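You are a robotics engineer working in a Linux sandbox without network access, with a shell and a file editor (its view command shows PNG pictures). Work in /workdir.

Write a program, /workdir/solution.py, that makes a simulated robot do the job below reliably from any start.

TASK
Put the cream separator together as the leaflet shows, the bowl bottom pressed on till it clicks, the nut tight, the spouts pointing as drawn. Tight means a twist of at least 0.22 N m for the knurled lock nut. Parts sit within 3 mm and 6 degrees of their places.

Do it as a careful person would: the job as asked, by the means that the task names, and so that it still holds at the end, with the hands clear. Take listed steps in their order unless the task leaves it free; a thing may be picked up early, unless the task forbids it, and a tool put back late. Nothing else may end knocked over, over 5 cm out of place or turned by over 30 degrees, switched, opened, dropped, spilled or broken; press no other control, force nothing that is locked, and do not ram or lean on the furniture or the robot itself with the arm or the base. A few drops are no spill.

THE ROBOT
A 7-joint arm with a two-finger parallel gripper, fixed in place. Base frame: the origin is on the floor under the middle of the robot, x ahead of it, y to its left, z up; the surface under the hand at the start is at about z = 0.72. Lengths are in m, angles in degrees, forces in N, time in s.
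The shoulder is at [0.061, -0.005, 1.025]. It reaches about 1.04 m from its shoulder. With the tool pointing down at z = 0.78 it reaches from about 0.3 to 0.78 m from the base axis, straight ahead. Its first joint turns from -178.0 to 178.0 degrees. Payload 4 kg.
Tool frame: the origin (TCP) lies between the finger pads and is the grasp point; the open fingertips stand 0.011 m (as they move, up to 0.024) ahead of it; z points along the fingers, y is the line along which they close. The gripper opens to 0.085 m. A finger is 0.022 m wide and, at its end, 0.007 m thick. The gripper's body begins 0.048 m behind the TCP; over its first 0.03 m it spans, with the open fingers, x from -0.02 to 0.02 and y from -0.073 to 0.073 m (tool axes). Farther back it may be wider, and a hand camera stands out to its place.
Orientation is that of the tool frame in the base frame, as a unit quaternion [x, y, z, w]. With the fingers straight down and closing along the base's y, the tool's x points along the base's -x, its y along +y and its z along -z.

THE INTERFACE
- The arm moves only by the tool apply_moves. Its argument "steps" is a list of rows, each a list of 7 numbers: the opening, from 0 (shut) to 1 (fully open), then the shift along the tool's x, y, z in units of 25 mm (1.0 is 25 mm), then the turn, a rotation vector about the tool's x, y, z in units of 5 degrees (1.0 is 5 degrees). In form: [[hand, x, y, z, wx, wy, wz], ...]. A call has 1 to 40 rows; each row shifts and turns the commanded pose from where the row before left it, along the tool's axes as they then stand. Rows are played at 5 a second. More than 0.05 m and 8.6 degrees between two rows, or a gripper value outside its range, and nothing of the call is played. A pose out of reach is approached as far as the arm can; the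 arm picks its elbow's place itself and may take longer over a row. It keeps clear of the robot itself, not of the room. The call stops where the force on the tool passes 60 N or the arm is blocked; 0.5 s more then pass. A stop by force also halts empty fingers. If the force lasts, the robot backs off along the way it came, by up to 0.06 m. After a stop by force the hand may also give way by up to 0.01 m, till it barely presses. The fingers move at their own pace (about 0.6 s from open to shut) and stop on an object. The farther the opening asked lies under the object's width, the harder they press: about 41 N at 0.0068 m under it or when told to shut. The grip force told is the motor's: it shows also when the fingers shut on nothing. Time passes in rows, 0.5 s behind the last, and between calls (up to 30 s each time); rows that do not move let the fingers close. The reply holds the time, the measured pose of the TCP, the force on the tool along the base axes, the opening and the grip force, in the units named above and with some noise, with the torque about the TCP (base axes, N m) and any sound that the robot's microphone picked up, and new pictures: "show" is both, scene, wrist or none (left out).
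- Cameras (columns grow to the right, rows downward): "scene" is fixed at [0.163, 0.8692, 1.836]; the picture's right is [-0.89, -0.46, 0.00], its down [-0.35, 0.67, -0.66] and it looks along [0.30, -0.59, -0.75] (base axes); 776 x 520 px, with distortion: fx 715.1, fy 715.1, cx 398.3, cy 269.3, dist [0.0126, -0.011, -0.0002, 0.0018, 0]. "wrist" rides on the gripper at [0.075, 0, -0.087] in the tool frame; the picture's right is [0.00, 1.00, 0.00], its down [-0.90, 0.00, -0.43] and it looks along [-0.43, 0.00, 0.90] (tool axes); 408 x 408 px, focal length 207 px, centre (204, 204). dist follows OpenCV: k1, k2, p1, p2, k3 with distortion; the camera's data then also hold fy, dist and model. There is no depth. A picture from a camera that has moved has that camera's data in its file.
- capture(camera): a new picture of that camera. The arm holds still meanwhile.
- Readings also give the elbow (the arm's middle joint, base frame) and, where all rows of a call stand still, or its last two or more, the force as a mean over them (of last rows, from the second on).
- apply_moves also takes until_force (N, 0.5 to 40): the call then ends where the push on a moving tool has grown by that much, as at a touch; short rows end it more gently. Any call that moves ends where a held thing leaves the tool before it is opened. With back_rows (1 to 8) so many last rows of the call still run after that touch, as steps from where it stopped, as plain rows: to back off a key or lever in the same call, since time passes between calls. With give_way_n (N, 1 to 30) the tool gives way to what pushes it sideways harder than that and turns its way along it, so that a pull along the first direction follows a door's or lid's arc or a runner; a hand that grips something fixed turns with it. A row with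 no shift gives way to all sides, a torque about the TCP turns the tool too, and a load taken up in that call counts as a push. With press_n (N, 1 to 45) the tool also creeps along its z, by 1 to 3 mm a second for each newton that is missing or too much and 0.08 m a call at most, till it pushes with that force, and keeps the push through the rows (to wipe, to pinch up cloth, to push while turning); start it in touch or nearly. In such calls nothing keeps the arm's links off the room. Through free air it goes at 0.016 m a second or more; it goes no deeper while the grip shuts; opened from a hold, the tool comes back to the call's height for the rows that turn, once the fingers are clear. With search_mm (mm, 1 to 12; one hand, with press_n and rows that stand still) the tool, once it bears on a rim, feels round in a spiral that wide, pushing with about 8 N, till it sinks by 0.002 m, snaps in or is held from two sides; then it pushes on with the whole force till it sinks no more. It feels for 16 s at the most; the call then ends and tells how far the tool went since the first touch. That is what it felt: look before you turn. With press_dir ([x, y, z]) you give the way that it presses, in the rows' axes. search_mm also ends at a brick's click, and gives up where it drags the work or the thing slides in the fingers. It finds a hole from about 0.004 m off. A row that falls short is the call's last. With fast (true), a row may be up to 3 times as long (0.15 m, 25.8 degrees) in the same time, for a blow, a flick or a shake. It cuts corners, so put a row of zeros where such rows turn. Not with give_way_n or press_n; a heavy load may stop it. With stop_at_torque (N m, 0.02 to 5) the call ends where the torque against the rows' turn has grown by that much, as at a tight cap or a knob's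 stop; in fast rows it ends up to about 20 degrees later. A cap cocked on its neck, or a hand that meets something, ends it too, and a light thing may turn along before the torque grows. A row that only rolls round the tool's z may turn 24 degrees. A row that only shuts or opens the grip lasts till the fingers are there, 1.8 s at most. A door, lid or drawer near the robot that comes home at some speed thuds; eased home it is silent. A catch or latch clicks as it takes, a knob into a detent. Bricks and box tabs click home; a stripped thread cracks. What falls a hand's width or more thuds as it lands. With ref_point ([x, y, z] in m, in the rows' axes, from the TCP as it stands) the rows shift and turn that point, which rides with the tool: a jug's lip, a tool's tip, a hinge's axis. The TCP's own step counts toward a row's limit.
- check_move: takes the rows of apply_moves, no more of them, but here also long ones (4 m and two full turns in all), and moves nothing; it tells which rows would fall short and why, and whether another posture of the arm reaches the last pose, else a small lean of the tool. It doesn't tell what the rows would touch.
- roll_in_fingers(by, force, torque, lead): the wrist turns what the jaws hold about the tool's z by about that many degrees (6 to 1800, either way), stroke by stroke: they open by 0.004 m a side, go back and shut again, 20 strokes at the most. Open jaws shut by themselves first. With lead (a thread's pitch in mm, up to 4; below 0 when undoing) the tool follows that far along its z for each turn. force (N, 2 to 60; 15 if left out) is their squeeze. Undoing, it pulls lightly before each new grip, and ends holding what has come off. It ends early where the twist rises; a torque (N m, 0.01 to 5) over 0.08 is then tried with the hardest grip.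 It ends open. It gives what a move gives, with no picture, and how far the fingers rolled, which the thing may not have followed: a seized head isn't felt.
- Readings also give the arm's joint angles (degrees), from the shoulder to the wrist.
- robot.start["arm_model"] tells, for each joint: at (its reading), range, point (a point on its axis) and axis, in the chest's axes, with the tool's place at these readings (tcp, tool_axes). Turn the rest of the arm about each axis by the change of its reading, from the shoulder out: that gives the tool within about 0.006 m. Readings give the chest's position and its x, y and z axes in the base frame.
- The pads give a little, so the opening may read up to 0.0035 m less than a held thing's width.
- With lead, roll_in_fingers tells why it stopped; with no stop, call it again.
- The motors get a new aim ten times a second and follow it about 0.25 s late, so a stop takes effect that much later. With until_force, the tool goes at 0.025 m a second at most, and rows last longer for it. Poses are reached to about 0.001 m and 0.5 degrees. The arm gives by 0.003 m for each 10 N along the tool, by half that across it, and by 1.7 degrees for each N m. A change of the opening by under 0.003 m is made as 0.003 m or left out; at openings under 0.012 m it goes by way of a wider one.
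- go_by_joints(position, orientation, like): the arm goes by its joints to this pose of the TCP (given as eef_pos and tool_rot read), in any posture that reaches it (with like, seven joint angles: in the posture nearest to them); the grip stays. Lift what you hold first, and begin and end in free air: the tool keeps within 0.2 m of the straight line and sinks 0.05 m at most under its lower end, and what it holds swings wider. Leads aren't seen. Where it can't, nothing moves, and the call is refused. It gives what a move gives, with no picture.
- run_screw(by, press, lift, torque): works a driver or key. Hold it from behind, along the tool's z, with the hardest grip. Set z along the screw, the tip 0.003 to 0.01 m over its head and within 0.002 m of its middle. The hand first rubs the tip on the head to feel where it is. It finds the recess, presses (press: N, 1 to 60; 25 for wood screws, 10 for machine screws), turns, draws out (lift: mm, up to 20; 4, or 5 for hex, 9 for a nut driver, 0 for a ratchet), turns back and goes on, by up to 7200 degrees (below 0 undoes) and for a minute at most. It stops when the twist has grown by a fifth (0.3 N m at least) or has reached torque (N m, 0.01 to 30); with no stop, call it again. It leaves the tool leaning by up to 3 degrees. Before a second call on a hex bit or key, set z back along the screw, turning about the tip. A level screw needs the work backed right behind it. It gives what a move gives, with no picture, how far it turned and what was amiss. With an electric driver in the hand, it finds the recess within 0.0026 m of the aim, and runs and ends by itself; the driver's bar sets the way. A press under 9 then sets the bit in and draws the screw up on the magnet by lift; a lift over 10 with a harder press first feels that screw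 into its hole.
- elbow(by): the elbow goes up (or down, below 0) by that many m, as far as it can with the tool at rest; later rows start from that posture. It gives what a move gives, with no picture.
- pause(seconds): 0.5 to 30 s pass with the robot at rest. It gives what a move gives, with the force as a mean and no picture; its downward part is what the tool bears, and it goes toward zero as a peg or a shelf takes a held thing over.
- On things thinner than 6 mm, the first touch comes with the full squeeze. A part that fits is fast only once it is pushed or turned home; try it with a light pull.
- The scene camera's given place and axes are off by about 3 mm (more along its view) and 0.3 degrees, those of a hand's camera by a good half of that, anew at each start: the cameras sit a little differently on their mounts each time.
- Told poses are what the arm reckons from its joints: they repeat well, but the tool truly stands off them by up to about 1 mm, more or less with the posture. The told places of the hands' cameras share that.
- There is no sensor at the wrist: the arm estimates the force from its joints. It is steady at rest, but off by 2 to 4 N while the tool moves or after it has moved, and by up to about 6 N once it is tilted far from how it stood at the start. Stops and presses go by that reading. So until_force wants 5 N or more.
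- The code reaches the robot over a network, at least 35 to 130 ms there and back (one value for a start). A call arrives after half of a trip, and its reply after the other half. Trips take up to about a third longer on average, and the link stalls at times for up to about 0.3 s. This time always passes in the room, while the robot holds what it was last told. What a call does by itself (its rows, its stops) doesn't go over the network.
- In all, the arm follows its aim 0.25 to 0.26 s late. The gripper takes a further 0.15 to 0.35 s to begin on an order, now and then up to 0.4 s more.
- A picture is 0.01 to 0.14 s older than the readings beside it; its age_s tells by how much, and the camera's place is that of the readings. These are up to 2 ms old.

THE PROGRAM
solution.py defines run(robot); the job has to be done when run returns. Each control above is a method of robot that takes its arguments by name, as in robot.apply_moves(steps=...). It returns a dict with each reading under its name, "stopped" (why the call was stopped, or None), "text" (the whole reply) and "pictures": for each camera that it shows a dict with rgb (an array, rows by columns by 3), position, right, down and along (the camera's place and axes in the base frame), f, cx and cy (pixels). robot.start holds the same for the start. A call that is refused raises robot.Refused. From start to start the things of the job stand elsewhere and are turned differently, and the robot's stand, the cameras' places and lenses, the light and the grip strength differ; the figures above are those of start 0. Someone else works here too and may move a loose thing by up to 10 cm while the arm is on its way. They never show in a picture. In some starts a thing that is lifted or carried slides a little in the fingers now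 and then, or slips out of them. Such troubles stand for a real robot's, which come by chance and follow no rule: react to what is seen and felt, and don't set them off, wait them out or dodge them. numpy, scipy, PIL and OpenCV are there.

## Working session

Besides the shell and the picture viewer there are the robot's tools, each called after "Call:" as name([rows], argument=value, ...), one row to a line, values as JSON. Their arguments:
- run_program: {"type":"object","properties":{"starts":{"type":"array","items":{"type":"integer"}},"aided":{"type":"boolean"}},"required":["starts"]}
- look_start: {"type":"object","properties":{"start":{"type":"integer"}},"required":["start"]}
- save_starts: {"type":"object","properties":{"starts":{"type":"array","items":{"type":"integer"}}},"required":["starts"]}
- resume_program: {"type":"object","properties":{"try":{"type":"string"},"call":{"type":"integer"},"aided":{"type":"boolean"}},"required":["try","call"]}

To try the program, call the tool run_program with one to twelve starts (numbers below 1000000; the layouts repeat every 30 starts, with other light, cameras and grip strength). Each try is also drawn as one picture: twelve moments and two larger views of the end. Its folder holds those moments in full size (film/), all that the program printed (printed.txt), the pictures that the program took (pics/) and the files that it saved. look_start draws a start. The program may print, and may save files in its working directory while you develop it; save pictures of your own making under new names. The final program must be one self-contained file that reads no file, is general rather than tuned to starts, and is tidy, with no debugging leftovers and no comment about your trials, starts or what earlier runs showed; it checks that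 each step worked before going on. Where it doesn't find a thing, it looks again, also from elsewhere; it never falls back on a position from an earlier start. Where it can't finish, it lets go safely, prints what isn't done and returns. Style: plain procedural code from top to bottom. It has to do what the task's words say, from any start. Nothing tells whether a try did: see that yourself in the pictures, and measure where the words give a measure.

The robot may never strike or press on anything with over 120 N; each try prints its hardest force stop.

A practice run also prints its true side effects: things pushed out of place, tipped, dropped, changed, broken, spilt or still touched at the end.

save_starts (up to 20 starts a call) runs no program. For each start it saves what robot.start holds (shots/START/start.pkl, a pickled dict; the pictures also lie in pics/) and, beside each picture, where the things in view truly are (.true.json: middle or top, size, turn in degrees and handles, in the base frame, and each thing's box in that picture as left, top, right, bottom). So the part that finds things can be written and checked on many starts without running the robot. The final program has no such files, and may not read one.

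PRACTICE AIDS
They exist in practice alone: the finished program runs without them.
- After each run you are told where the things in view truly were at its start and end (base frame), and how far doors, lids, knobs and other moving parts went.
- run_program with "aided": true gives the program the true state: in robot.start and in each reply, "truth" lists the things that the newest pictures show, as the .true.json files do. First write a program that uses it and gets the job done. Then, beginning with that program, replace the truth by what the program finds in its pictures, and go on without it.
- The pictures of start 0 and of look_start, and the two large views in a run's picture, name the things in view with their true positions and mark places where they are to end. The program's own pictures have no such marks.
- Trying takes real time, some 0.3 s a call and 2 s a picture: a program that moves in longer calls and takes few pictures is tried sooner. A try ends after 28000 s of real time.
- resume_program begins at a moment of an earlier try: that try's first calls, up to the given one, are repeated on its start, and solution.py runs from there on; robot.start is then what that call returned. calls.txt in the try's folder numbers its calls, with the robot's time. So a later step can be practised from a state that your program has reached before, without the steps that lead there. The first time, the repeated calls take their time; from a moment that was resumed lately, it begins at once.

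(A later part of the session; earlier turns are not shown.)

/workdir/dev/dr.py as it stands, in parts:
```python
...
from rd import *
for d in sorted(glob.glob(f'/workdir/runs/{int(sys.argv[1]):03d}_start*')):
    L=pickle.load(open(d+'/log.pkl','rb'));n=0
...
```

Call:
run_program(starts=[400,401,402,403,404,405,406,407,408,409,410,411], aided=false)

```text
start 400: the program ran to its end; ended at 1342 s after 600 calls; force stops 0; side effects: none; picture: runs/056_start400/film.png
truly, at the start (base frame, m): separator base middle [0.63, -0.035, 0.77], turned -90.0 degrees; rubber ring middle [0.476, 0.23, 0.737], turned -82.0 degrees; cone disc middle [0.465, 0.31, 0.743], turned -82.0 degrees; cone disc middle [0.568, 0.161, 0.743], turned -82.0 degrees; cone disc middle [0.556, 0.241, 0.743], turned -82.0 degrees; cone disc middle [0.545, 0.322, 0.743], turned -82.0 degrees; cone disc middle [0.649, 0.173, 0.743], turned -82.0 degrees; cone disc middle [0.638, 0.253, 0.743], turned -82.0 degrees; top disc middle [0.425, 0.19, 0.735], turned 144.0 degrees; bowl hood middle [0.729, 0.184, 0.75], turned -82.0 degrees; skim milk spout middle [0.452, -0.145, 0.758], turned -10.0 degrees; cream spout middle [0.551, -0.518, 0.738], turned -20.0 degrees; float chamber middle [0.874, -0.125, 0.737], turned -167.0 degrees; float middle [0.605, 0.43, 0.735], turned 123.0 degrees; milk tank middle [0.746, -0.428, 0.768], turned -176.0 degrees; tap pin middle [0.495, 0.386, 0.776], turned -82.0 degrees
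truly, at the end (base frame, m): separator base middle [0.63, -0.035, 0.77], turned -90.0 degrees; skim milk spout middle [0.629, -0.002, 0.836], turned -179.0 degrees; cream spout middle [0.597, -0.035, 0.882], turned -90.0 degrees; float chamber middle [0.63, -0.035, 0.907], turned -172.0 degrees; milk tank middle [0.631, -0.036, 0.959], turned -151.0 degrees; tap pin middle [0.63, -0.035, 0.974], turned -127.0 degrees
bowl bottom: the held thing left the tool; the commanded pose is now the measured one
float: the held thing left the tool; the commanded pose is now the measured one
float: it is not where it was
The separator is put together.

start 401: the program ran to its end; ended at 1275 s after 627 calls; force stops 0; side effects: none; picture: runs/056_start401/film.png
truly, at the start (base frame, m): separator base middle [0.63, 0.065, 0.77], turned -90.0 degrees; rubber ring middle [0.482, 0.335, 0.737], turned -90.0 degrees; cone disc middle [0.482, 0.416, 0.743], turned -90.0 degrees; cone disc middle [0.562, 0.253, 0.743], turned -90.0 degrees; cone disc middle [0.563, 0.334, 0.743], turned -90.0 degrees; cone disc middle [0.563, 0.415, 0.743], turned -90.0 degrees; cone disc middle [0.644, 0.253, 0.743], turned -90.0 degrees; cone disc middle [0.645, 0.334, 0.743], turned -90.0 degrees; top disc middle [0.73, 0.382, 0.738], turned -81.0 degrees; bowl hood middle [0.467, 0.109, 0.743], turned 35.0 degrees; skim milk spout middle [0.523, -0.118, 0.765], turned -89.0 degrees; cream spout middle [0.471, -0.326, 0.741], turned -176.0 degrees; float chamber middle [0.696, -0.114, 0.744], turned -89.0 degrees; float middle [0.437, 0.527, 0.734], turned 162.0 degrees; milk tank middle [0.762, -0.33, 0.766], turned 88.0 degrees; tap pin middle [0.523,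 0.487, 0.776], turned -90.0 degrees
truly, at the end (base frame, m): separator base middle [0.63, 0.065, 0.77], turned -90.0 degrees; skim milk spout middle [0.63, 0.098, 0.836], turned -179.0 degrees; cream spout middle [0.596, 0.066, 0.882], turned -92.0 degrees; float chamber middle [0.629, 0.066, 0.907], turned -83.0 degrees; milk tank middle [0.63, 0.067, 0.959], turned 124.0 degrees; tap pin middle [0.629, 0.067, 0.974], turned -128.0 degrees
rubber ring: it does not sit right
rubber ring: it does not sit right
The separator is put together.

start 402: the program ran to its end; ended at 1195 s after 530 calls; force stops 0; side effects: none; picture: runs/056_start402/film.png
truly, at the start (base frame, m): separator base middle [0.68, 0.015, 0.77], turned -90.0 degrees; rubber ring middle [0.528, 0.278, 0.737], turned -90.0 degrees; cone disc middle [0.528, 0.359, 0.743], turned -90.0 degrees; cone disc middle [0.609, 0.197, 0.743], turned -90.0 degrees; cone disc middle [0.609, 0.278, 0.743], turned -90.0 degrees; cone disc middle [0.609, 0.359, 0.743], turned -90.0 degrees; cone disc middle [0.691, 0.197, 0.743], turned -90.0 degrees; cone disc middle [0.691, 0.278, 0.743], turned -90.0 degrees; top disc middle [0.599, 0.51, 0.731], turned 38.0 degrees; bowl hood middle [0.516, -0.035, 0.743], turned 33.0 degrees; skim milk spout middle [0.582, -0.185, 0.765], turned -93.0 degrees; cream spout middle [0.5, -0.381, 0.741], turned 9.0 degrees; float chamber middle [0.755, -0.194, 0.744], turned -93.0 degrees; float middle [0.782, 0.421, 0.735], turned 81.0 degrees; milk tank middle [0.725, -0.424, 0.768], turned -113.0 degrees; tap pin middle [0.568, 0.43, 0.776], turned -90.0 degrees
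truly, at the end (base frame, m): separator base middle [0.682, 0.015, 0.77], turned -91.0 degrees; skim milk spout middle [0.681, 0.048, 0.836], turned -180.0 degrees; cream spout middle [0.647, 0.015, 0.882], turned -90.0 degrees; float chamber middle [0.68, 0.015, 0.907], turned -88.0 degrees; milk tank middle [0.681, 0.014, 0.959], turned -60.0 degrees; tap pin middle [0.68, 0.014, 0.974], turned -128.0 degrees
cream spout: it did not come along
The separator is put together.

start 403: the program ran to its end; ended at 1181 s after 560 calls; force stops 0; side effects: none; picture: runs/056_start403/film.png
truly, at the start (base frame, m): separator base middle [0.505, 0.315, 0.77], turned -45.0 degrees; rubber ring middle [0.216, 0.408, 0.737], turned -42.0 degrees; cone disc middle [0.156, 0.463, 0.743], turned -42.0 degrees; cone disc middle [0.33, 0.414, 0.743], turned -42.0 degrees; cone disc middle [0.27, 0.468, 0.743], turned -42.0 degrees; cone disc middle [0.21, 0.523, 0.743], turned -42.0 degrees; cone disc middle [0.385, 0.475, 0.743], turned -42.0 degrees; cone disc middle [0.325, 0.529, 0.743], turned -42.0 degrees; top disc middle [0.3, 0.685, 0.738], turned 177.0 degrees; bowl hood middle [0.44, 0.535, 0.75], turned -42.0 degrees; skim milk spout middle [0.58, 0.082, 0.765], turned -46.0 degrees; cream spout middle [0.661, -0.099, 0.741], turned -87.0 degrees; float chamber middle [0.706, 0.202, 0.744], turned -46.0 degrees; float middle [0.373, 0.611, 0.735], turned 132.0 degrees; milk tank middle [0.88, 0.05, 0.768], turned 172.0 degrees; tap pin middle [0.13, 0.54, 0.776], turned -42.0 degrees
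truly, at the end (base frame, m): separator base middle [0.506, 0.315, 0.77], turned -45.0 degrees; skim milk spout middle [0.482, 0.338, 0.836], turned -134.0 degrees; cream spout middle [0.483, 0.292, 0.882], turned -45.0 degrees; float chamber middle [0.506, 0.315, 0.907], turned -27.0 degrees; milk tank middle [0.507, 0.315, 0.959], turned -154.0 degrees; tap pin middle [0.506, 0.315, 0.974], turned -97.0 degrees
bowl bottom: the held thing left the tool; the commanded pose is now the measured one
cream spout: the held thing left the tool; the commanded pose is now the measured one
The separator is put together.

start 404: the program ran to its end; ended at 1099 s after 508 calls; force stops 0; side effects: none; picture: runs/056_start404/film.png
truly, at the start (base frame, m): separator base middle [0.68, 0.015, 0.77], turned -90.0 degrees; rubber ring middle [0.528, 0.278, 0.737], turned -90.0 degrees; cone disc middle [0.528, 0.359, 0.743], turned -90.0 degrees; cone disc middle [0.609, 0.197, 0.743], turned -90.0 degrees; cone disc middle [0.609, 0.278, 0.743], turned -90.0 degrees; cone disc middle [0.609, 0.359, 0.743], turned -90.0 degrees; cone disc middle [0.691, 0.197, 0.743], turned -90.0 degrees; cone disc middle [0.691, 0.278, 0.743], turned -90.0 degrees; top disc middle [0.541, 0.081, 0.731], turned -141.0 degrees; bowl hood middle [0.845, -0.056, 0.743], turned -174.0 degrees; skim milk spout middle [0.508, -0.109, 0.76], turned -161.0 degrees; cream spout middle [0.533, -0.46, 0.739], turned -19.0 degrees; float chamber middle [0.754, -0.183, 0.744], turned -90.0 degrees; float middle [0.785, 0.453, 0.735], turned -112.0 degrees; milk tank middle [0.731, -0.371, 0.768], turned 105.0 degrees; tap pin middle [0.568, 0.43, 0.776], turned -90.0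 degrees
truly, at the end (base frame, m): separator base middle [0.68, 0.015, 0.77], turned -90.0 degrees; skim milk spout middle [0.68, 0.047, 0.836], turned -180.0 degrees; cream spout middle [0.647, 0.014, 0.882], turned -90.0 degrees; float chamber middle [0.681, 0.014, 0.907], turned -87.0 degrees; milk tank middle [0.681, 0.015, 0.959], turned 93.0 degrees; tap pin middle [0.681, 0.015, 0.974], turned -138.0 degrees
The separator is put together.

start 405: the program ran to its end; ended at 1156 s after 543 calls; force stops 0; side effects: none; picture: runs/056_start405/film.png
truly, at the start (base frame, m): separator base middle [0.58, -0.035, 0.77], turned -90.0 degrees; rubber ring middle [0.421, 0.228, 0.737], turned -88.0 degrees; cone disc middle [0.419, 0.309, 0.743], turned -88.0 degrees; cone disc middle [0.505, 0.15, 0.743], turned -88.0 degrees; cone disc middle [0.502, 0.231, 0.743], turned -88.0 degrees; cone disc middle [0.5, 0.312, 0.743], turned -88.0 degrees; cone disc middle [0.587, 0.153, 0.743], turned -88.0 degrees; cone disc middle [0.584, 0.234, 0.743], turned -88.0 degrees; top disc middle [0.643, 0.428, 0.736], turned -24.0 degrees; bowl hood middle [0.425, 0.101, 0.75], turned -119.0 degrees; skim milk spout middle [0.499, -0.206, 0.765], turned -97.0 degrees; cream spout middle [0.451, -0.354, 0.741], turned 173.0 degrees; float chamber middle [0.671, -0.226, 0.744], turned -97.0 degrees; float middle [0.555, 0.409, 0.735], turned -113.0 degrees; milk tank middle [0.643, -0.484, 0.767], turned 38.0 degrees; tap pin middle [0.456, 0.382, 0.776], turned -88.0 degrees
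truly, at the end (base frame, m): separator base middle [0.58, -0.035, 0.77], turned -90.0 degrees; skim milk spout middle [0.58, 0.0, 0.836], turned -179.0 degrees; cream spout middle [0.547, -0.034, 0.882], turned -90.0 degrees; float chamber middle [0.581, -0.035, 0.907], turned -85.0 degrees; milk tank middle [0.581, -0.035, 0.959], turned 109.0 degrees; tap pin middle [0.58, -0.035, 0.974], turned -136.0 degrees
bowl bottom: stopped in row 3: the held thing left the tool; the commanded pose is now the measured one
The separator is put together.

start 406: the program ran to its end; ended at 1062 s after 484 calls; force stops 0; side effects: none; picture: runs/056_start406/film.png
truly, at the start (base frame, m): separator base middle [0.43, 0.215, 0.77], turned -90.0 degrees; rubber ring middle [0.278, 0.478, 0.737], turned -90.0 degrees; cone disc middle [0.278, 0.559, 0.743], turned -90.0 degrees; cone disc middle [0.359, 0.397, 0.743], turned -90.0 degrees; cone disc middle [0.359, 0.478, 0.743], turned -90.0 degrees; cone disc middle [0.359, 0.559, 0.743], turned -90.0 degrees; cone disc middle [0.441, 0.397, 0.743], turned -90.0 degrees; cone disc middle [0.441, 0.478, 0.743], turned -90.0 degrees; top disc middle [0.55, 0.556, 0.738], turned -148.0 degrees; bowl hood middle [0.608, 0.203, 0.743], turned -24.0 degrees; skim milk spout middle [0.34, 0.038, 0.765], turned -90.0 degrees; cream spout middle [0.293, -0.17, 0.741], turned -96.0 degrees; float chamber middle [0.637, 0.049, 0.737], turned 111.0 degrees; float middle [0.513, 0.731, 0.728], turned -31.0 degrees; milk tank middle [0.539, -0.2, 0.767], turned -117.0 degrees; tap pin middle [0.318, 0.63, 0.776], turned -90.0 degrees
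truly, at the end (base frame, m): separator base middle [0.43, 0.215, 0.77], turned -90.0 degrees; skim milk spout middle [0.429, 0.249, 0.836], turned -178.0 degrees; cream spout middle [0.397, 0.215, 0.882], turned -91.0 degrees; float chamber middle [0.431, 0.215, 0.907], turned 142.0 degrees; milk tank middle [0.43, 0.215, 0.959], turned -69.0 degrees; tap pin middle [0.43, 0.215, 0.974], turned -135.0 degrees; grey draining board middle [0.409, -0.054, 0.723], turned -90.0 degrees
The separator is put together.

start 407: the program ran to its end; ended at 1208 s after 538 calls; force stops 0; side effects: none; picture: runs/056_start407/film.png
truly, at the start (base frame, m): separator base middle [0.63, -0.035, 0.77], turned -90.0 degrees; rubber ring middle [0.477, 0.231, 0.737], turned -91.0 degrees; cone disc middle [0.477, 0.312, 0.743], turned -91.0 degrees; cone disc middle [0.557, 0.149, 0.743], turned -91.0 degrees; cone disc middle [0.558, 0.23, 0.743], turned -91.0 degrees; cone disc middle [0.558, 0.311, 0.743], turned -91.0 degrees; cone disc middle [0.639, 0.148, 0.743], turned -91.0 degrees; cone disc middle [0.64, 0.229, 0.743], turned -91.0 degrees; top disc middle [0.534, 0.454, 0.731], turned -136.0 degrees; bowl hood middle [0.458, -0.067, 0.743], turned -48.0 degrees; skim milk spout middle [0.547, -0.23, 0.765], turned -94.0 degrees; cream spout middle [0.47, -0.447, 0.741], turned -15.0 degrees; float chamber middle [0.91, -0.155, 0.737], turned 13.0 degrees; float middle [0.743, 0.376, 0.735], turned 37.0 degrees; milk tank middle [0.671, -0.504, 0.767], turned -9.0 degrees; tap pin middle [0.518, 0.383, 0.776], turned -91.0 degrees
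truly, at the end (base frame, m): separator base middle [0.63, -0.035, 0.77], turned -90.0 degrees; skim milk spout middle [0.629, -0.001, 0.836], turned -180.0 degrees; cream spout middle [0.597, -0.035, 0.882], turned -90.0 degrees; float chamber middle [0.63, -0.035, 0.907], turned 36.0 degrees; milk tank middle [0.63, -0.035, 0.959], turned 63.0 degrees; tap pin middle [0.63, -0.035, 0.974], turned -138.0 degrees
float chamber: it is not where it was
float chamber: it was set down to be taken anew
The separator is put together.

start 408: the program ran to its end; ended at 1201 s after 546 calls; force stops 0; side effects: none; picture: runs/056_start408/film.png
truly, at the start (base frame, m): separator base middle [0.58, 0.015, 0.77], turned -90.0 degrees; rubber ring middle [0.428, 0.278, 0.737], turned -90.0 degrees; cone disc middle [0.428, 0.359, 0.743], turned -90.0 degrees; cone disc middle [0.509, 0.197, 0.743], turned -90.0 degrees; cone disc middle [0.509, 0.278, 0.743], turned -90.0 degrees; cone disc middle [0.509, 0.359, 0.743], turned -90.0 degrees; cone disc middle [0.591, 0.197, 0.743], turned -90.0 degrees; cone disc middle [0.591, 0.278, 0.743], turned -90.0 degrees; top disc middle [0.674, 0.323, 0.738], turned -48.0 degrees; bowl hood middle [0.444, 0.082, 0.743], turned -120.0 degrees; skim milk spout middle [0.412, -0.079, 0.758], turned -9.0 degrees; cream spout middle [0.451, -0.453, 0.739], turned 11.0 degrees; float chamber middle [0.679, -0.192, 0.744], turned -95.0 degrees; float middle [0.677, 0.441, 0.735], turned 94.0 degrees; milk tank middle [0.67, -0.43, 0.768], turned 42.0 degrees; tap pin middle [0.468, 0.43, 0.776], turned -90.0 degrees
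truly, at the end (base frame, m): separator base middle [0.58, 0.015, 0.77], turned -90.0 degrees; skim milk spout middle [0.579, 0.048, 0.836], turned -179.0 degrees; cream spout middle [0.547, 0.016, 0.882], turned -91.0 degrees; float chamber middle [0.581, 0.015, 0.907], turned -78.0 degrees; milk tank middle [0.581, 0.015, 0.959], turned 46.0 degrees; tap pin middle [0.581, 0.015, 0.974], turned -132.0 degrees
float chamber: it is not where it was
The separator is put together.

start 409: the program ran to its end; ended at 1091 s after 505 calls; force stops 0; side effects: none; picture: runs/056_start409/film.png
truly, at the start (base frame, m): separator base middle [0.53, 0.115, 0.77], turned -90.0 degrees; rubber ring middle [0.378, 0.378, 0.737], turned -90.0 degrees; cone disc middle [0.378, 0.459, 0.743], turned -90.0 degrees; cone disc middle [0.459, 0.297, 0.743], turned -90.0 degrees; cone disc middle [0.459, 0.378, 0.743], turned -90.0 degrees; cone disc middle [0.459, 0.459, 0.743], turned -90.0 degrees; cone disc middle [0.541, 0.297, 0.743], turned -90.0 degrees; cone disc middle [0.541, 0.378, 0.743], turned -90.0 degrees; top disc middle [0.605, 0.575, 0.735], turned 66.0 degrees; bowl hood middle [0.622, 0.297, 0.75], turned -90.0 degrees; skim milk spout middle [0.415, -0.077, 0.765], turned -92.0 degrees; cream spout middle [0.364, -0.255, 0.741], turned -139.0 degrees; float chamber middle [0.794, -0.035, 0.737], turned -145.0 degrees; float middle [0.443, 0.63, 0.728], turned 157.0 degrees; milk tank middle [0.631, -0.265, 0.768], turned -18.0 degrees; tap pin middle [0.418, 0.53, 0.776], turned -90.0 degrees
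truly, at the end (base frame, m): separator base middle [0.53, 0.115, 0.77], turned -90.0 degrees; skim milk spout middle [0.529, 0.148, 0.836], turned -180.0 degrees; cream spout middle [0.497, 0.115, 0.882], turned -91.0 degrees; float chamber middle [0.53, 0.115, 0.907], turned -102.0 degrees; milk tank middle [0.529, 0.115, 0.959], turned 28.0 degrees; tap pin middle [0.53, 0.115, 0.974], turned -136.0 degrees
top disc: there is no way to grip it
The separator is put together.

start 410: the program ran to its end; ended at 1036 s after 497 calls; force stops 0; side effects: none; picture: runs/056_start410/film.png
truly, at the start (base frame, m): separator base middle [0.63, -0.035, 0.77], turned -90.0 degrees; rubber ring middle [0.461, 0.227, 0.737], turned -92.0 degrees; cone disc middle [0.464, 0.308, 0.743], turned -92.0 degrees; cone disc middle [0.539, 0.143, 0.743], turned -92.0 degrees; cone disc middle [0.542, 0.224, 0.743], turned -92.0 degrees; cone disc middle [0.545, 0.305, 0.743], turned -92.0 degrees; cone disc middle [0.621, 0.14, 0.743], turned -92.0 degrees; cone disc middle [0.624, 0.221, 0.743], turned -92.0 degrees; top disc middle [0.609, 0.444, 0.731], turned 132.0 degrees; bowl hood middle [0.836, -0.106, 0.743], turned 61.0 degrees; skim milk spout middle [0.536, -0.238, 0.765], turned -96.0 degrees; cream spout middle [0.466, -0.442, 0.741], turned -101.0 degrees; float chamber middle [0.709, -0.255, 0.744], turned -96.0 degrees; float middle [0.666, 0.292, 0.735], turned 86.0 degrees; milk tank middle [0.696, -0.47, 0.768], turned 85.0 degrees; tap pin middle [0.506, 0.377, 0.776], turned -92.0 degrees
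truly, at the end (base frame, m): separator base middle [0.631, -0.035, 0.77], turned -90.0 degrees; skim milk spout middle [0.631, -0.002, 0.836], turned -180.0 degrees; cream spout middle [0.598, -0.036, 0.882], turned -89.0 degrees; float chamber middle [0.631, -0.035, 0.907], turned -68.0 degrees; milk tank middle [0.63, -0.035, 0.959], turned 99.0 degrees; tap pin middle [0.63, -0.036, 0.974], turned -140.0 degrees
The separator is put together.

start 411: the program ran to its end; ended at 1018 s after 498 calls; force stops 0; side effects: none; picture: runs/056_start411/film.png
truly, at the start (base frame, m): separator base middle [0.58, -0.035, 0.77], turned -90.0 degrees; rubber ring middle [0.428, 0.228, 0.737], turned -90.0 degrees; cone disc middle [0.428, 0.309, 0.743], turned -90.0 degrees; cone disc middle [0.509, 0.147, 0.743], turned -90.0 degrees; cone disc middle [0.509, 0.228, 0.743], turned -90.0 degrees; cone disc middle [0.509, 0.309, 0.743], turned -90.0 degrees; cone disc middle [0.591, 0.147, 0.743], turned -90.0 degrees; cone disc middle [0.591, 0.228, 0.743], turned -90.0 degrees; top disc middle [0.449, 0.464, 0.731], turned -119.0 degrees; bowl hood middle [0.76, -0.107, 0.743], turned 106.0 degrees; skim milk spout middle [0.4, -0.175, 0.761], turned -166.0 degrees; cream spout middle [0.421, -0.449, 0.741], turned -3.0 degrees; float chamber middle [0.665, -0.257, 0.744], turned -92.0 degrees; float middle [0.616, 0.504, 0.728], turned 64.0 degrees; milk tank middle [0.668, -0.472, 0.768], turned 16.0 degrees; tap pin middle [0.468, 0.38, 0.776], turned -90.0 degrees
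truly, at the end (base frame, m): separator base middle [0.58, -0.035, 0.77], turned -90.0 degrees; skim milk spout middle [0.578, -0.002, 0.836], turned -178.0 degrees; cream spout middle [0.545, -0.037, 0.882], turned -88.0 degrees; float chamber middle [0.579, -0.035, 0.907], turned -66.0 degrees; milk tank middle [0.58, -0.035, 0.959], turned -2.0 degrees; tap pin middle [0.58, -0.035, 0.974], turned -138.0 degrees
The separator is put together.
```

```bash
cd /workdir; cp solution.py dev/solution_056.py; rm -rf dev/src_v10; cp -r dev/src dev/src_v10; ls runs/056_start401; ls runs/056_start401/film; for s in 400 401 402 403 404 405 406 407 408 409 410 411; do echo -n "$s: "; grep -c "roll_in" runs/056_start$s/calls.txt; done; grep "roll_in" runs/056_start401/calls.txt | cut -c1-250; head -3 runs/056_start401/calls.txt | cut -c1-250
```

```text
calls.txt
film
film.png
pics
printed.txt
solution.py
00_0s.png
01_36s.png
02_99s.png
03_139s.png
04_198s.png
05_294s.png
06_408s.png
07_562s.png
08_820s.png
09_983s.png
10_1148s.png
11_1275s.png
400: 3
401: 3
402: 3
403: 3
404: 3
405: 3
406: 3
407: 3
408: 3
409: 3
410: 3
411: 3
398 758.9 s roll_in_fingers
400 820.1 s roll_in_fingers
402 885.4 s roll_in_fingers
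1 6.6 s go_by_joints
2 7.4 s apply_moves
3 13.4 s go_by_joints
```

View /workdir/runs/056_start401/film.png

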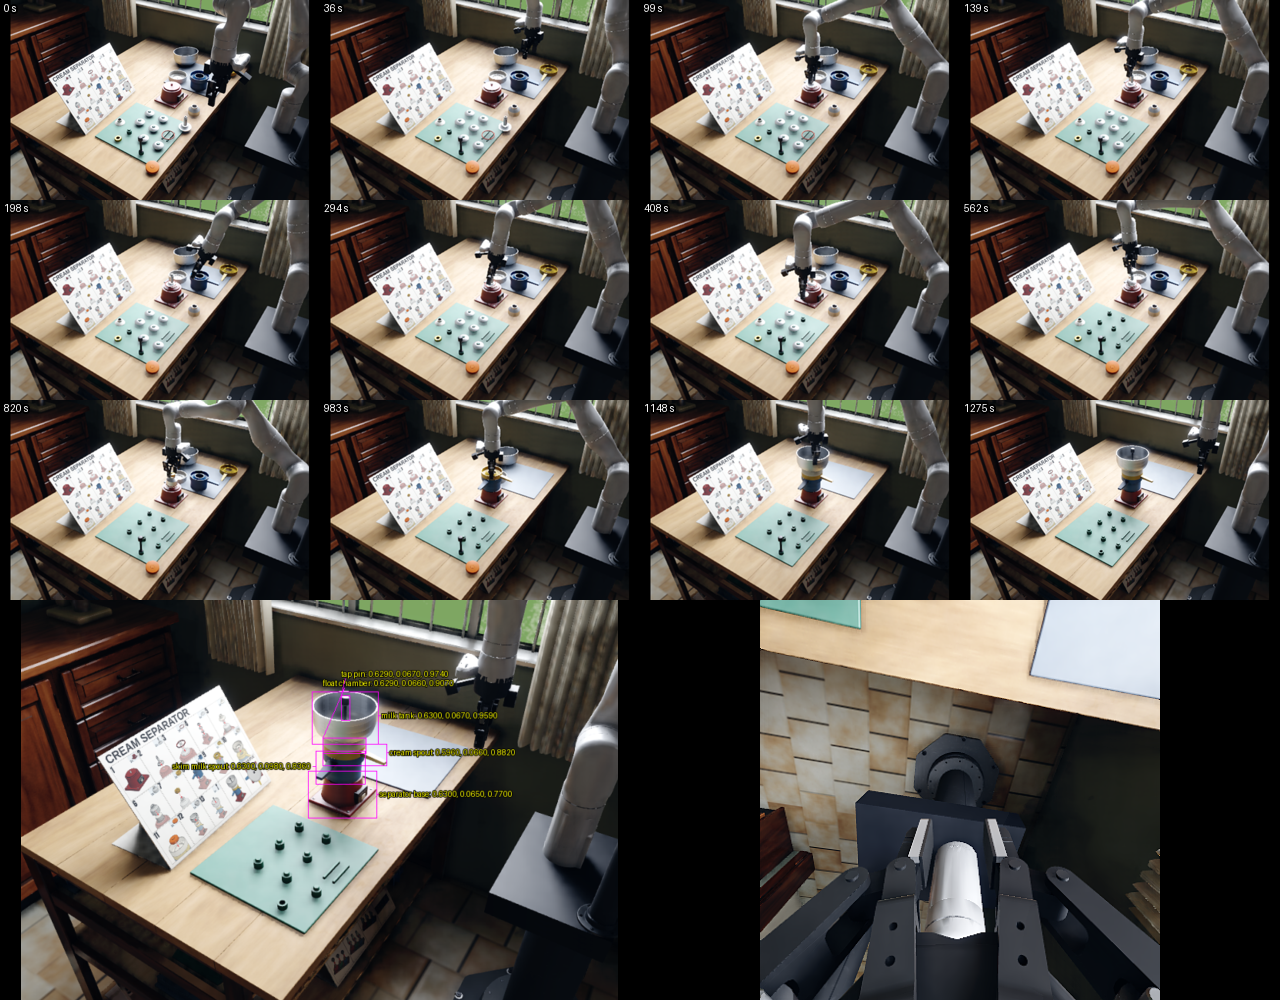

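```bash
cd /workdir; cat > dev/ends.py <<'P'
"""ends.py RUN: last film frame of each start -> m1.png"""
import sys,glob,cv2,numpy as np
ims=[]
for d in sorted(glob.glob(f'/workdir/runs/{int(sys.argv[1]):03d}_start*')):
    im=cv2.imread(sorted(glob.glob(d+'/film/*.png'))[-1]); im=cv2.resize(im,(582,390),interpolation=cv2.INTER_AREA)
    cv2.putText(im,d[-3:],(5,22),0,0.8,(0,255,255),2); ims.append(im)
while len(ims)%3: ims.append(ims[0]*0)
cv2.imwrite('/workdir/dev/m1.png',np.vstack([np.hstack(ims[i:i+3]) for i in range(0,len(ims),3)]))
P
python3 dev/ends.py 56
cat > dev/tol.py <<'P'
"""offsets from the reported end poses"""
import numpy as np
D={400:((.63,-.035,-90),(.629,-.002,-179),(.597,-.035,-90),(.63,-.035),(.631,-.036),(.63,-.035)),
401:((.63,.065,-90),(.63,.098,-179),(.596,.066,-92),(.629,.066),(.63,.067),(.629,.067)),
402:((.682,.015,-91),(.681,.048,-180),(.647,.015,-90),(.68,.015),(.681,.014),(.68,.014)),
403:((.506,.315,-45),(.482,.338,-134),(.483,.292,-45),(.506,.315),(.507,.315),(.506,.315)),
404:((.68,.015,-90),(.68,.047,-180),(.647,.014,-90),(.681,.014),(.681,.015),(.681,.015)),
405:((.58,-.035,-90),(.58,0,-179),(.547,-.034,-90),(.581,-.035),(.581,-.035),(.58,-.035)),
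406:((.43,.215,-90),(.429,.249,-178),(.397,.215,-91),(.431,.215),(.43,.215),(.43,.215)),
407:((.63,-.035,-90),(.629,-.001,-180),(.597,-.035,-90),(.63,-.035),(.63,-.035),(.63,-.035)),
408:((.58,.015,-90),(.579,.048,-179),(.547,.016,-91),(.581,.015),(.581,.015),(.581,.015)),
409:((.53,.115,-90),(.529,.148,-180),(.497,.115,-91),(.53,.115),(.529,.115),(.53,.115)),
410:((.631,-.035,-90),(.631,-.002,-180),(.598,-.036,-89),(.631,-.035),(.63,-.035),(.63,-.036)),
411:((.58,-.035,-90),(.578,-.002,-178),(.545,-.037,-88),(.579,-.035),(.58,-.035),(.58,-.035))}
for s,(b,sk,cr,*rest) in D.items():
    ax=lambda p:np.array(p[:2])-.0335*np.array([np.cos(np.radians(p[2]-90)),np.sin(np.radians(p[2]-90))])
    o=[np.linalg.norm(np.array(p)-b[:2])*1000 for p in [ax(sk),ax(cr)]+rest]
    print(s,np.round(o,1),(sk[2]-b[2]+90+180)%360-180,cr[2]-b[2])
P
python3 dev/tol.py; cat runs/056_start*/printed.txt | sort | uniq -c
```

```text
400 [0.6 0.5 0.  1.4 0. ] 1 0
401 [0.8 0.5 1.4 2.  2.2] 1 -2
402 [1.1 1.5 2.  1.4 2.2] 1 1
403 [0.3 1.  0.  1.  0. ] 1 0
404 [1.5 1.1 1.4 1.  1. ] 0 0
405 [1.6 1.1 1.  1.  0. ] 1 0
406 [0.5 0.8 1.  0.  0. ] 2 -1
407 [1.1 0.5 0.  0.  0. ] 0 0
408 [0.6 0.6 1.  1.  1. ] 1 -1
409 [1.1 0.8 0.  1.  0. ] 0 -1
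410 [0.5 0.6 0.  1.  1.4] 0 1
411 [1.  1.7 1.  0.  0. ] 2 2
     12 The separator is put together.
      1 bowl bottom: stopped in row 3: the held thing left the tool; the commanded pose is now the measured one
      2 bowl bottom: the held thing left the tool; the commanded pose is now the measured one
      1 cream spout: it did not come along
      1 cream spout: the held thing left the tool; the commanded pose is now the measured one
      2 float chamber: it is not where it was
      1 float chamber: it was set down to be taken anew
      1 float: it is not where it was
      1 float: the held thing left the tool; the commanded pose is now the measured one
      2 rubber ring: it does not sit right
      1 top disc: there is no way to grip it
```

View /workdir/dev/m1.png

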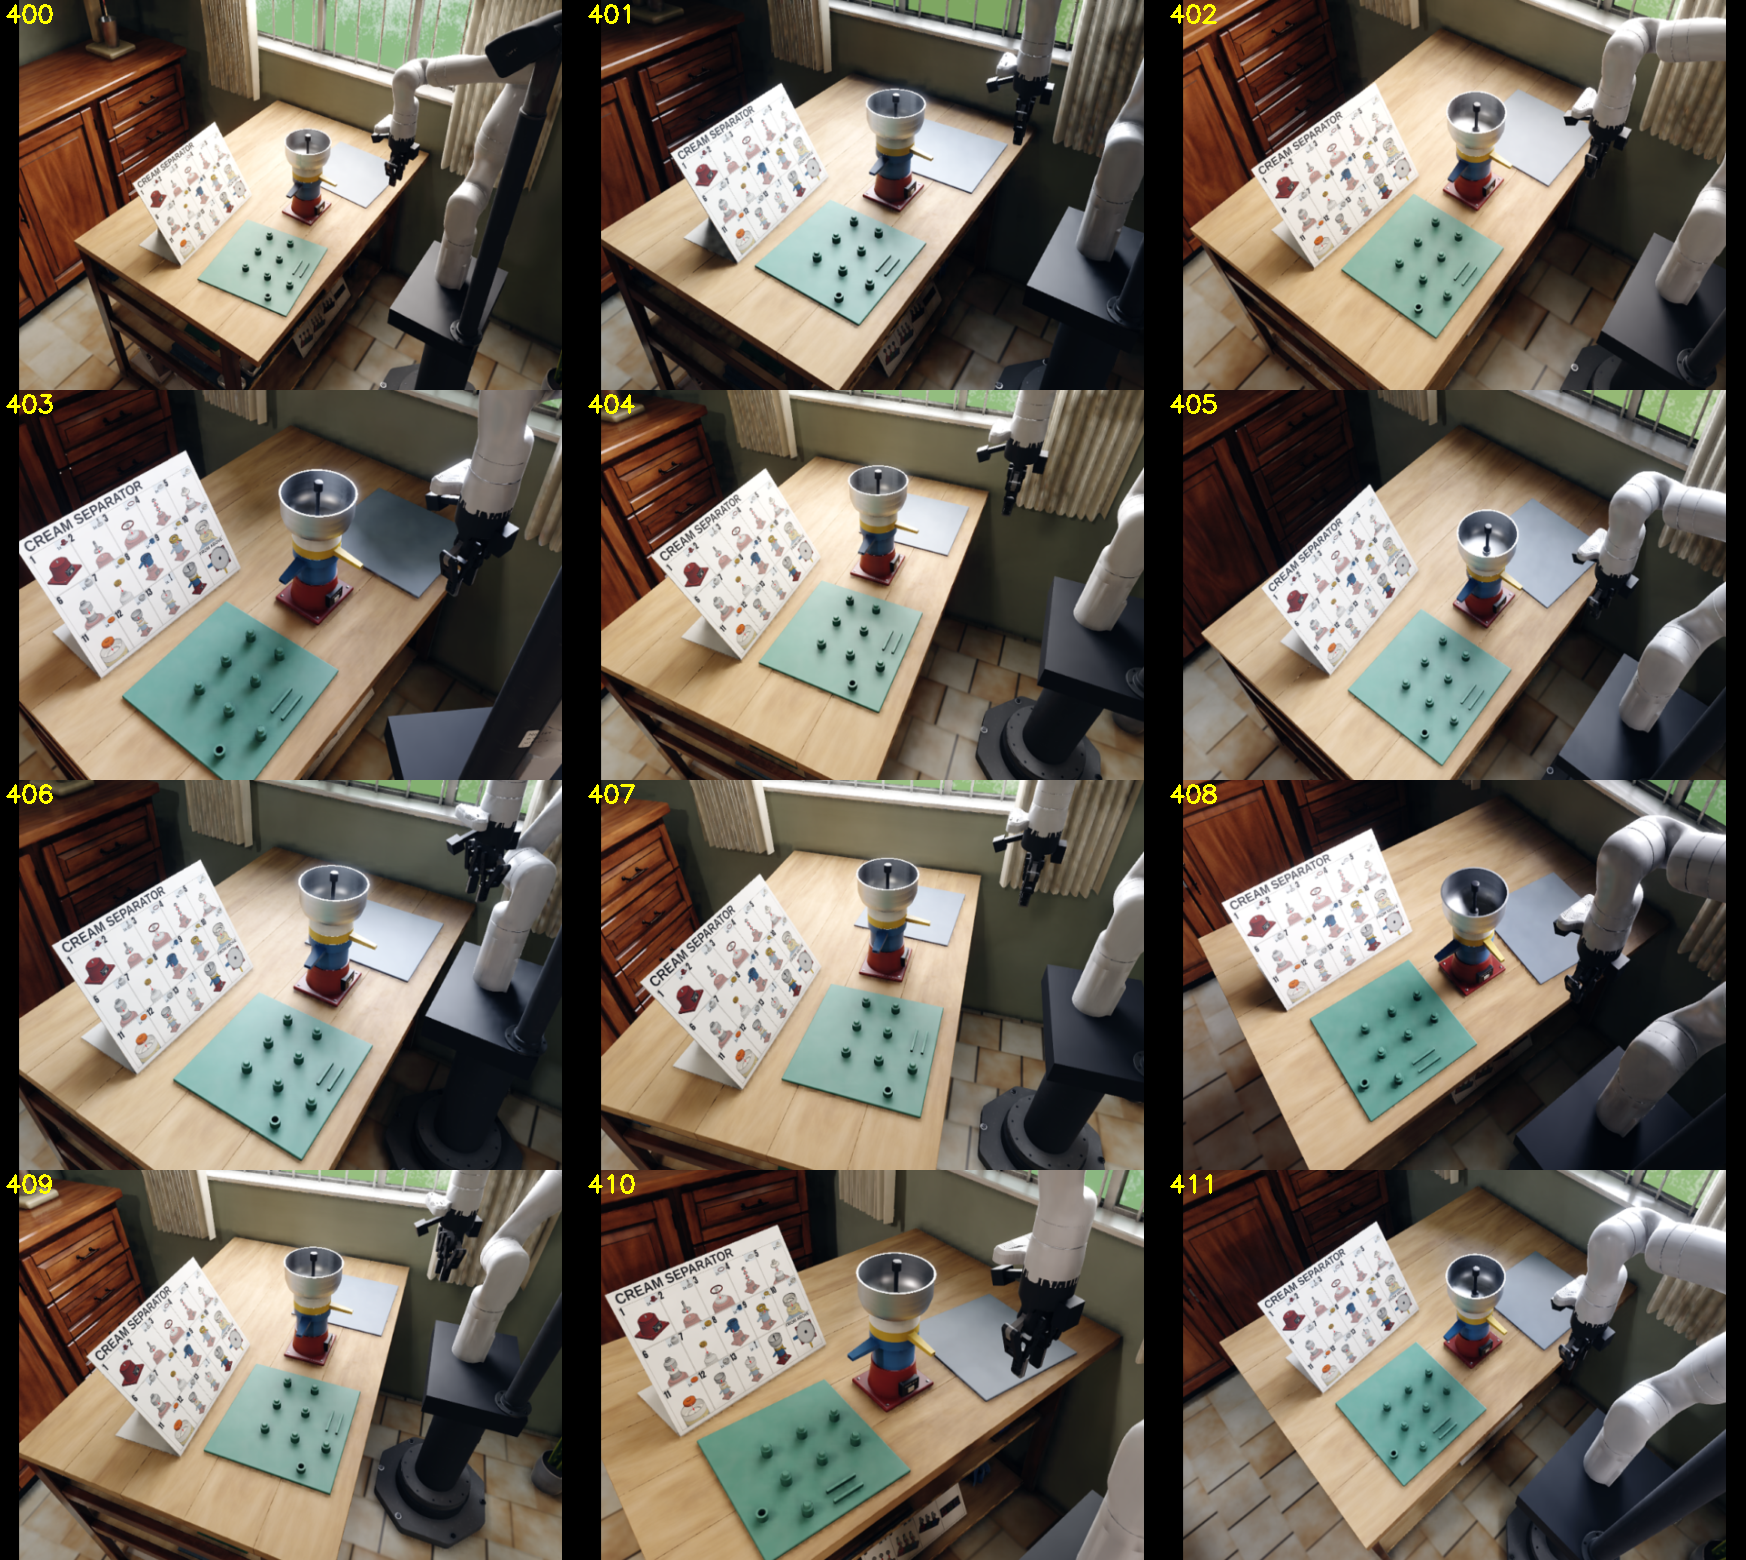

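```bash
cd /workdir; cat dev/pw.py; ls runs/056_start401/pics | grep png | sed -n 18,60p | tr '\n' ' '; echo; sed -n 60,175p runs/056_start401/calls.txt | awk '{printf "%s:%s:%s ", $1,$2,substr($4,1,2)}'; echo; cat runs/056_start401/pics/$(ls runs/056_start401/pics | grep json | sed -n 30p) | head -30 | tr -d ' \n'
```

```text
"""pw.py RUN START scale cols n1 n2 ... [crop=]: montage of the wrist pictures from pics/ (no log needed)"""
import sys,cv2,numpy as np
a=[x for x in sys.argv[1:] if '=' not in x];o=dict(x.split('=') for x in sys.argv[1:] if '=' in x)
d=f'/workdir/runs/{int(a[0]):03d}_start{a[1]}/pics'
ims=[]
for n in a[4:]:
    im=cv2.imread(f'{d}/{int(n):03d}_wrist.png')
    if 'crop' in o:
        x0,y0,x1,y1=map(int,o['crop'].split(','));im=im[y0:y1,x0:x1]
    im=cv2.resize(im,None,fx=float(a[2]),fy=float(a[2]),interpolation=cv2.INTER_CUBIC)
    cv2.putText(im,n,(4,16),0,0.6,(0,255,255),2);ims.append(im)
c=int(a[3])
while len(ims)%c: ims.append(0*ims[0])
cv2.imwrite('m1.png',np.vstack([np.hstack(ims[i:i+c]) for i in range(0,len(ims),c)]))
061_wrist.png 064_wrist.png 071_wrist.png 074_wrist.png 077_wrist.png 097_wrist.png 099_wrist.png 102_wrist.png 104_wrist.png 106_wrist.png 111_wrist.png 113_wrist.png 115_wrist.png 118_wrist.png 121_wrist.png 123_wrist.png 125_wrist.png 127_wrist.png 142_wrist.png 144_wrist.png 146_wrist.png 149_wrist.png 151_wrist.png 155_wrist.png 158_wrist.png 160_wrist.png 162_wrist.png 165_wrist.png 167_wrist.png 169_wrist.png 171_wrist.png 196_wrist.png 200_wrist.png 202_wrist.png 209_wrist.png 212_wrist.png 214_wrist.png 222_wrist.png 224_wrist.png 226_wrist.png 230_wrist.png 235_wrist.png 237_wrist.png 
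60:132.0:ap 61:133.1:ap 62:135.4:ap 63:136.8:ap 64:138.1:ap 65:139.3:ap 66:140.8:ap 67:143.7:go 68:146.3:ap 69:147.9:ap 70:149.0:ap 71:150.3:ap 72:153.9:ap 73:155.2:ap 74:156.6:ap 75:157.9:ap 76:158.8:ap 77:159.6:ap 78:162.7:go 79:163.4:ap 80:165.6:go 81:166.3:ap 82:168.5:go 83:169.2:ap 84:171.5:go 85:172.2:ap 86:173.5:ap 87:174.9:ap 88:176.6:go 89:177.3:ap 90:179.6:go 91:180.3:ap 92:182.7:go 93:183.4:ap 94:185.8:go 95:186.5:ap 96:198.0:go 97:198.8:ap 98:200.9:go 99:201.6:ap 100:203.8:go 101:204.5:ap 102:206.7:go 103:207.5:ap 104:216.4:ap 105:217.9:ap 106:220.9:go 107:223.3:ap 108:224.9:ap 109:226.2:ap 110:227.6:ap 111:231.1:ap 112:232.4:ap 113:233.8:ap 114:235.1:ap 115:236.1:ap 116:236.8:ap 117:239.9:go 118:240.7:ap 119:242.9:go 120:243.7:ap 121:246.0:go 122:246.8:ap 123:249.0:go 124:249.7:ap 125:251.0:ap 126:252.4:ap 127:254.1:go 128:254.8:ap 129:257.1:go 130:257.8:ap 131:260.2:go 132:260.9:ap 133:263.3:go 134:264.0:ap 135:274.7:go 136:275.4:ap 137:277.6:go 138:278.3:ap 139:280.5:go 140:281.2:ap 141:283.4:go 142:284.2:ap 143:293.7:ap 144:294.8:go 145:297.8:go 146:299.1:go 147:304.6:ap 148:306.1:ap 149:307.9:ap 150:309.4:ap 151:311.0:ap 152:312.1:ap 153:313.6:ap 154:318.8:go 155:321.3:ap 156:322.8:ap 157:324.1:ap 158:325.3:ap 159:328.8:ap 160:330.2:ap 161:331.5:ap 162:332.9:ap 163:333.8:ap 164:334.5:ap 165:336.8:ap 166:339.7:go 167:340.8:go 168:341.6:ap 169:345.2:ap 170:345.9:ap 171:346.9:ap 172:348.4:ap 173:350.2:ap 174:352.0:ap 175:353.1:ap 
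{"position":[0.7457,0.0801,1.1068],"right":[0.1201,-0.9928,0.0023],"down":[-0.8972,-0.1075,0.4283],"along":[-0.4249,-0.0535,-0.9036],"f":206.8,"cx":204.0,"cy":204.0,"age_s":0.028}
```

```bash
cd /workdir/dev; ls ../runs/056_start401/pics | grep png | sed -n 1,18p | tr '\n' ' '; python3 pw.py 56 401 1.5 5 97 99 102 118 142 144 146 149 155 158 196 200 202 209 212 crop=90,90,320,320
```

```text
000_scene.png 000_wrist.png 003_wrist.png 006_wrist.png 008_wrist.png 011_wrist.png 013_wrist.png 016_wrist.png 018_wrist.png 021_wrist.png 023_wrist.png 028_wrist.png 031_wrist.png 038_wrist.png 041_wrist.png 043_wrist.png 054_wrist.png 061_wrist.png 
```

View /workdir/dev/m1.png

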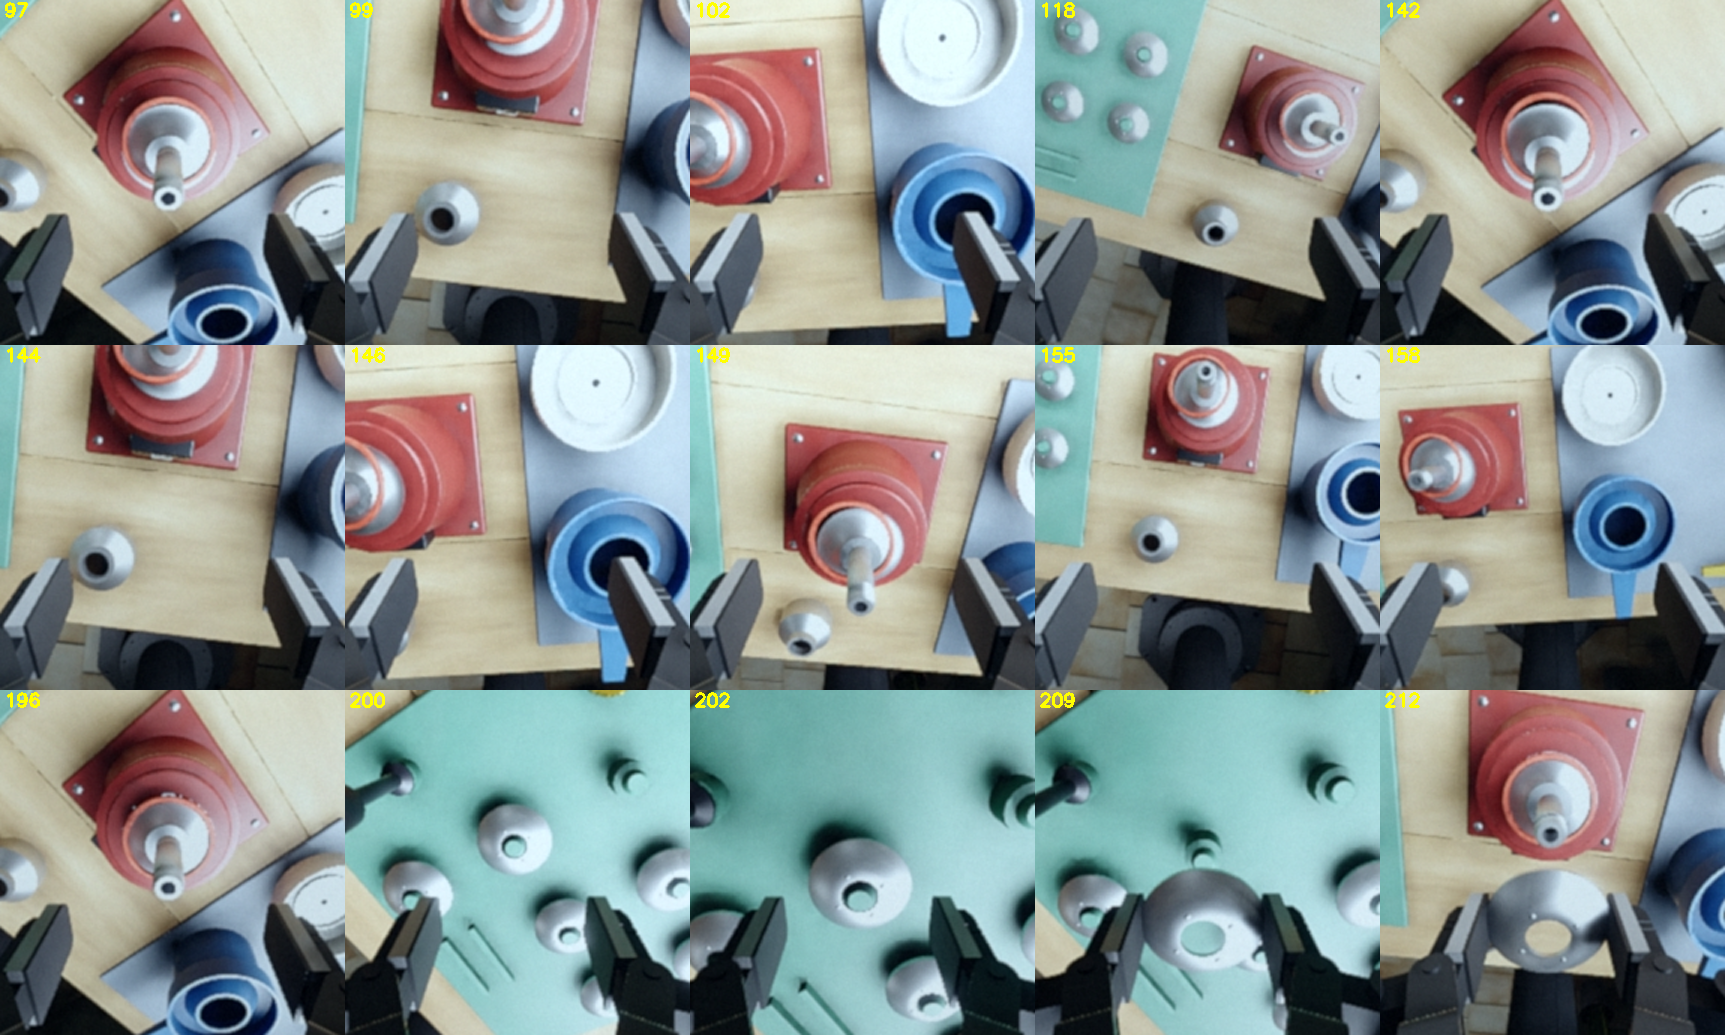

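```bash
cd /workdir/dev; ls ../runs/056_start402/pics | grep png | tail -48 | sed 's/_wrist.png//' | tr '\n' ' '; N=$(ls ../runs/056_start402/pics | grep png | tail -48 | head -24 | sed 's/_wrist.png//' | sed 's/^0*//' | tr '\n' ' '); python3 pw.py 56 402 0.7 6 $N
```

```text
404 413 415 417 419 421 423 425 429 431 437 441 443 452 454 456 461 463 469 472 475 482 485 487 491 493 499 502 504 512 516 518 521 523 529 532 534 541 546 550 553 555 561 564 566 573 577 580 
```

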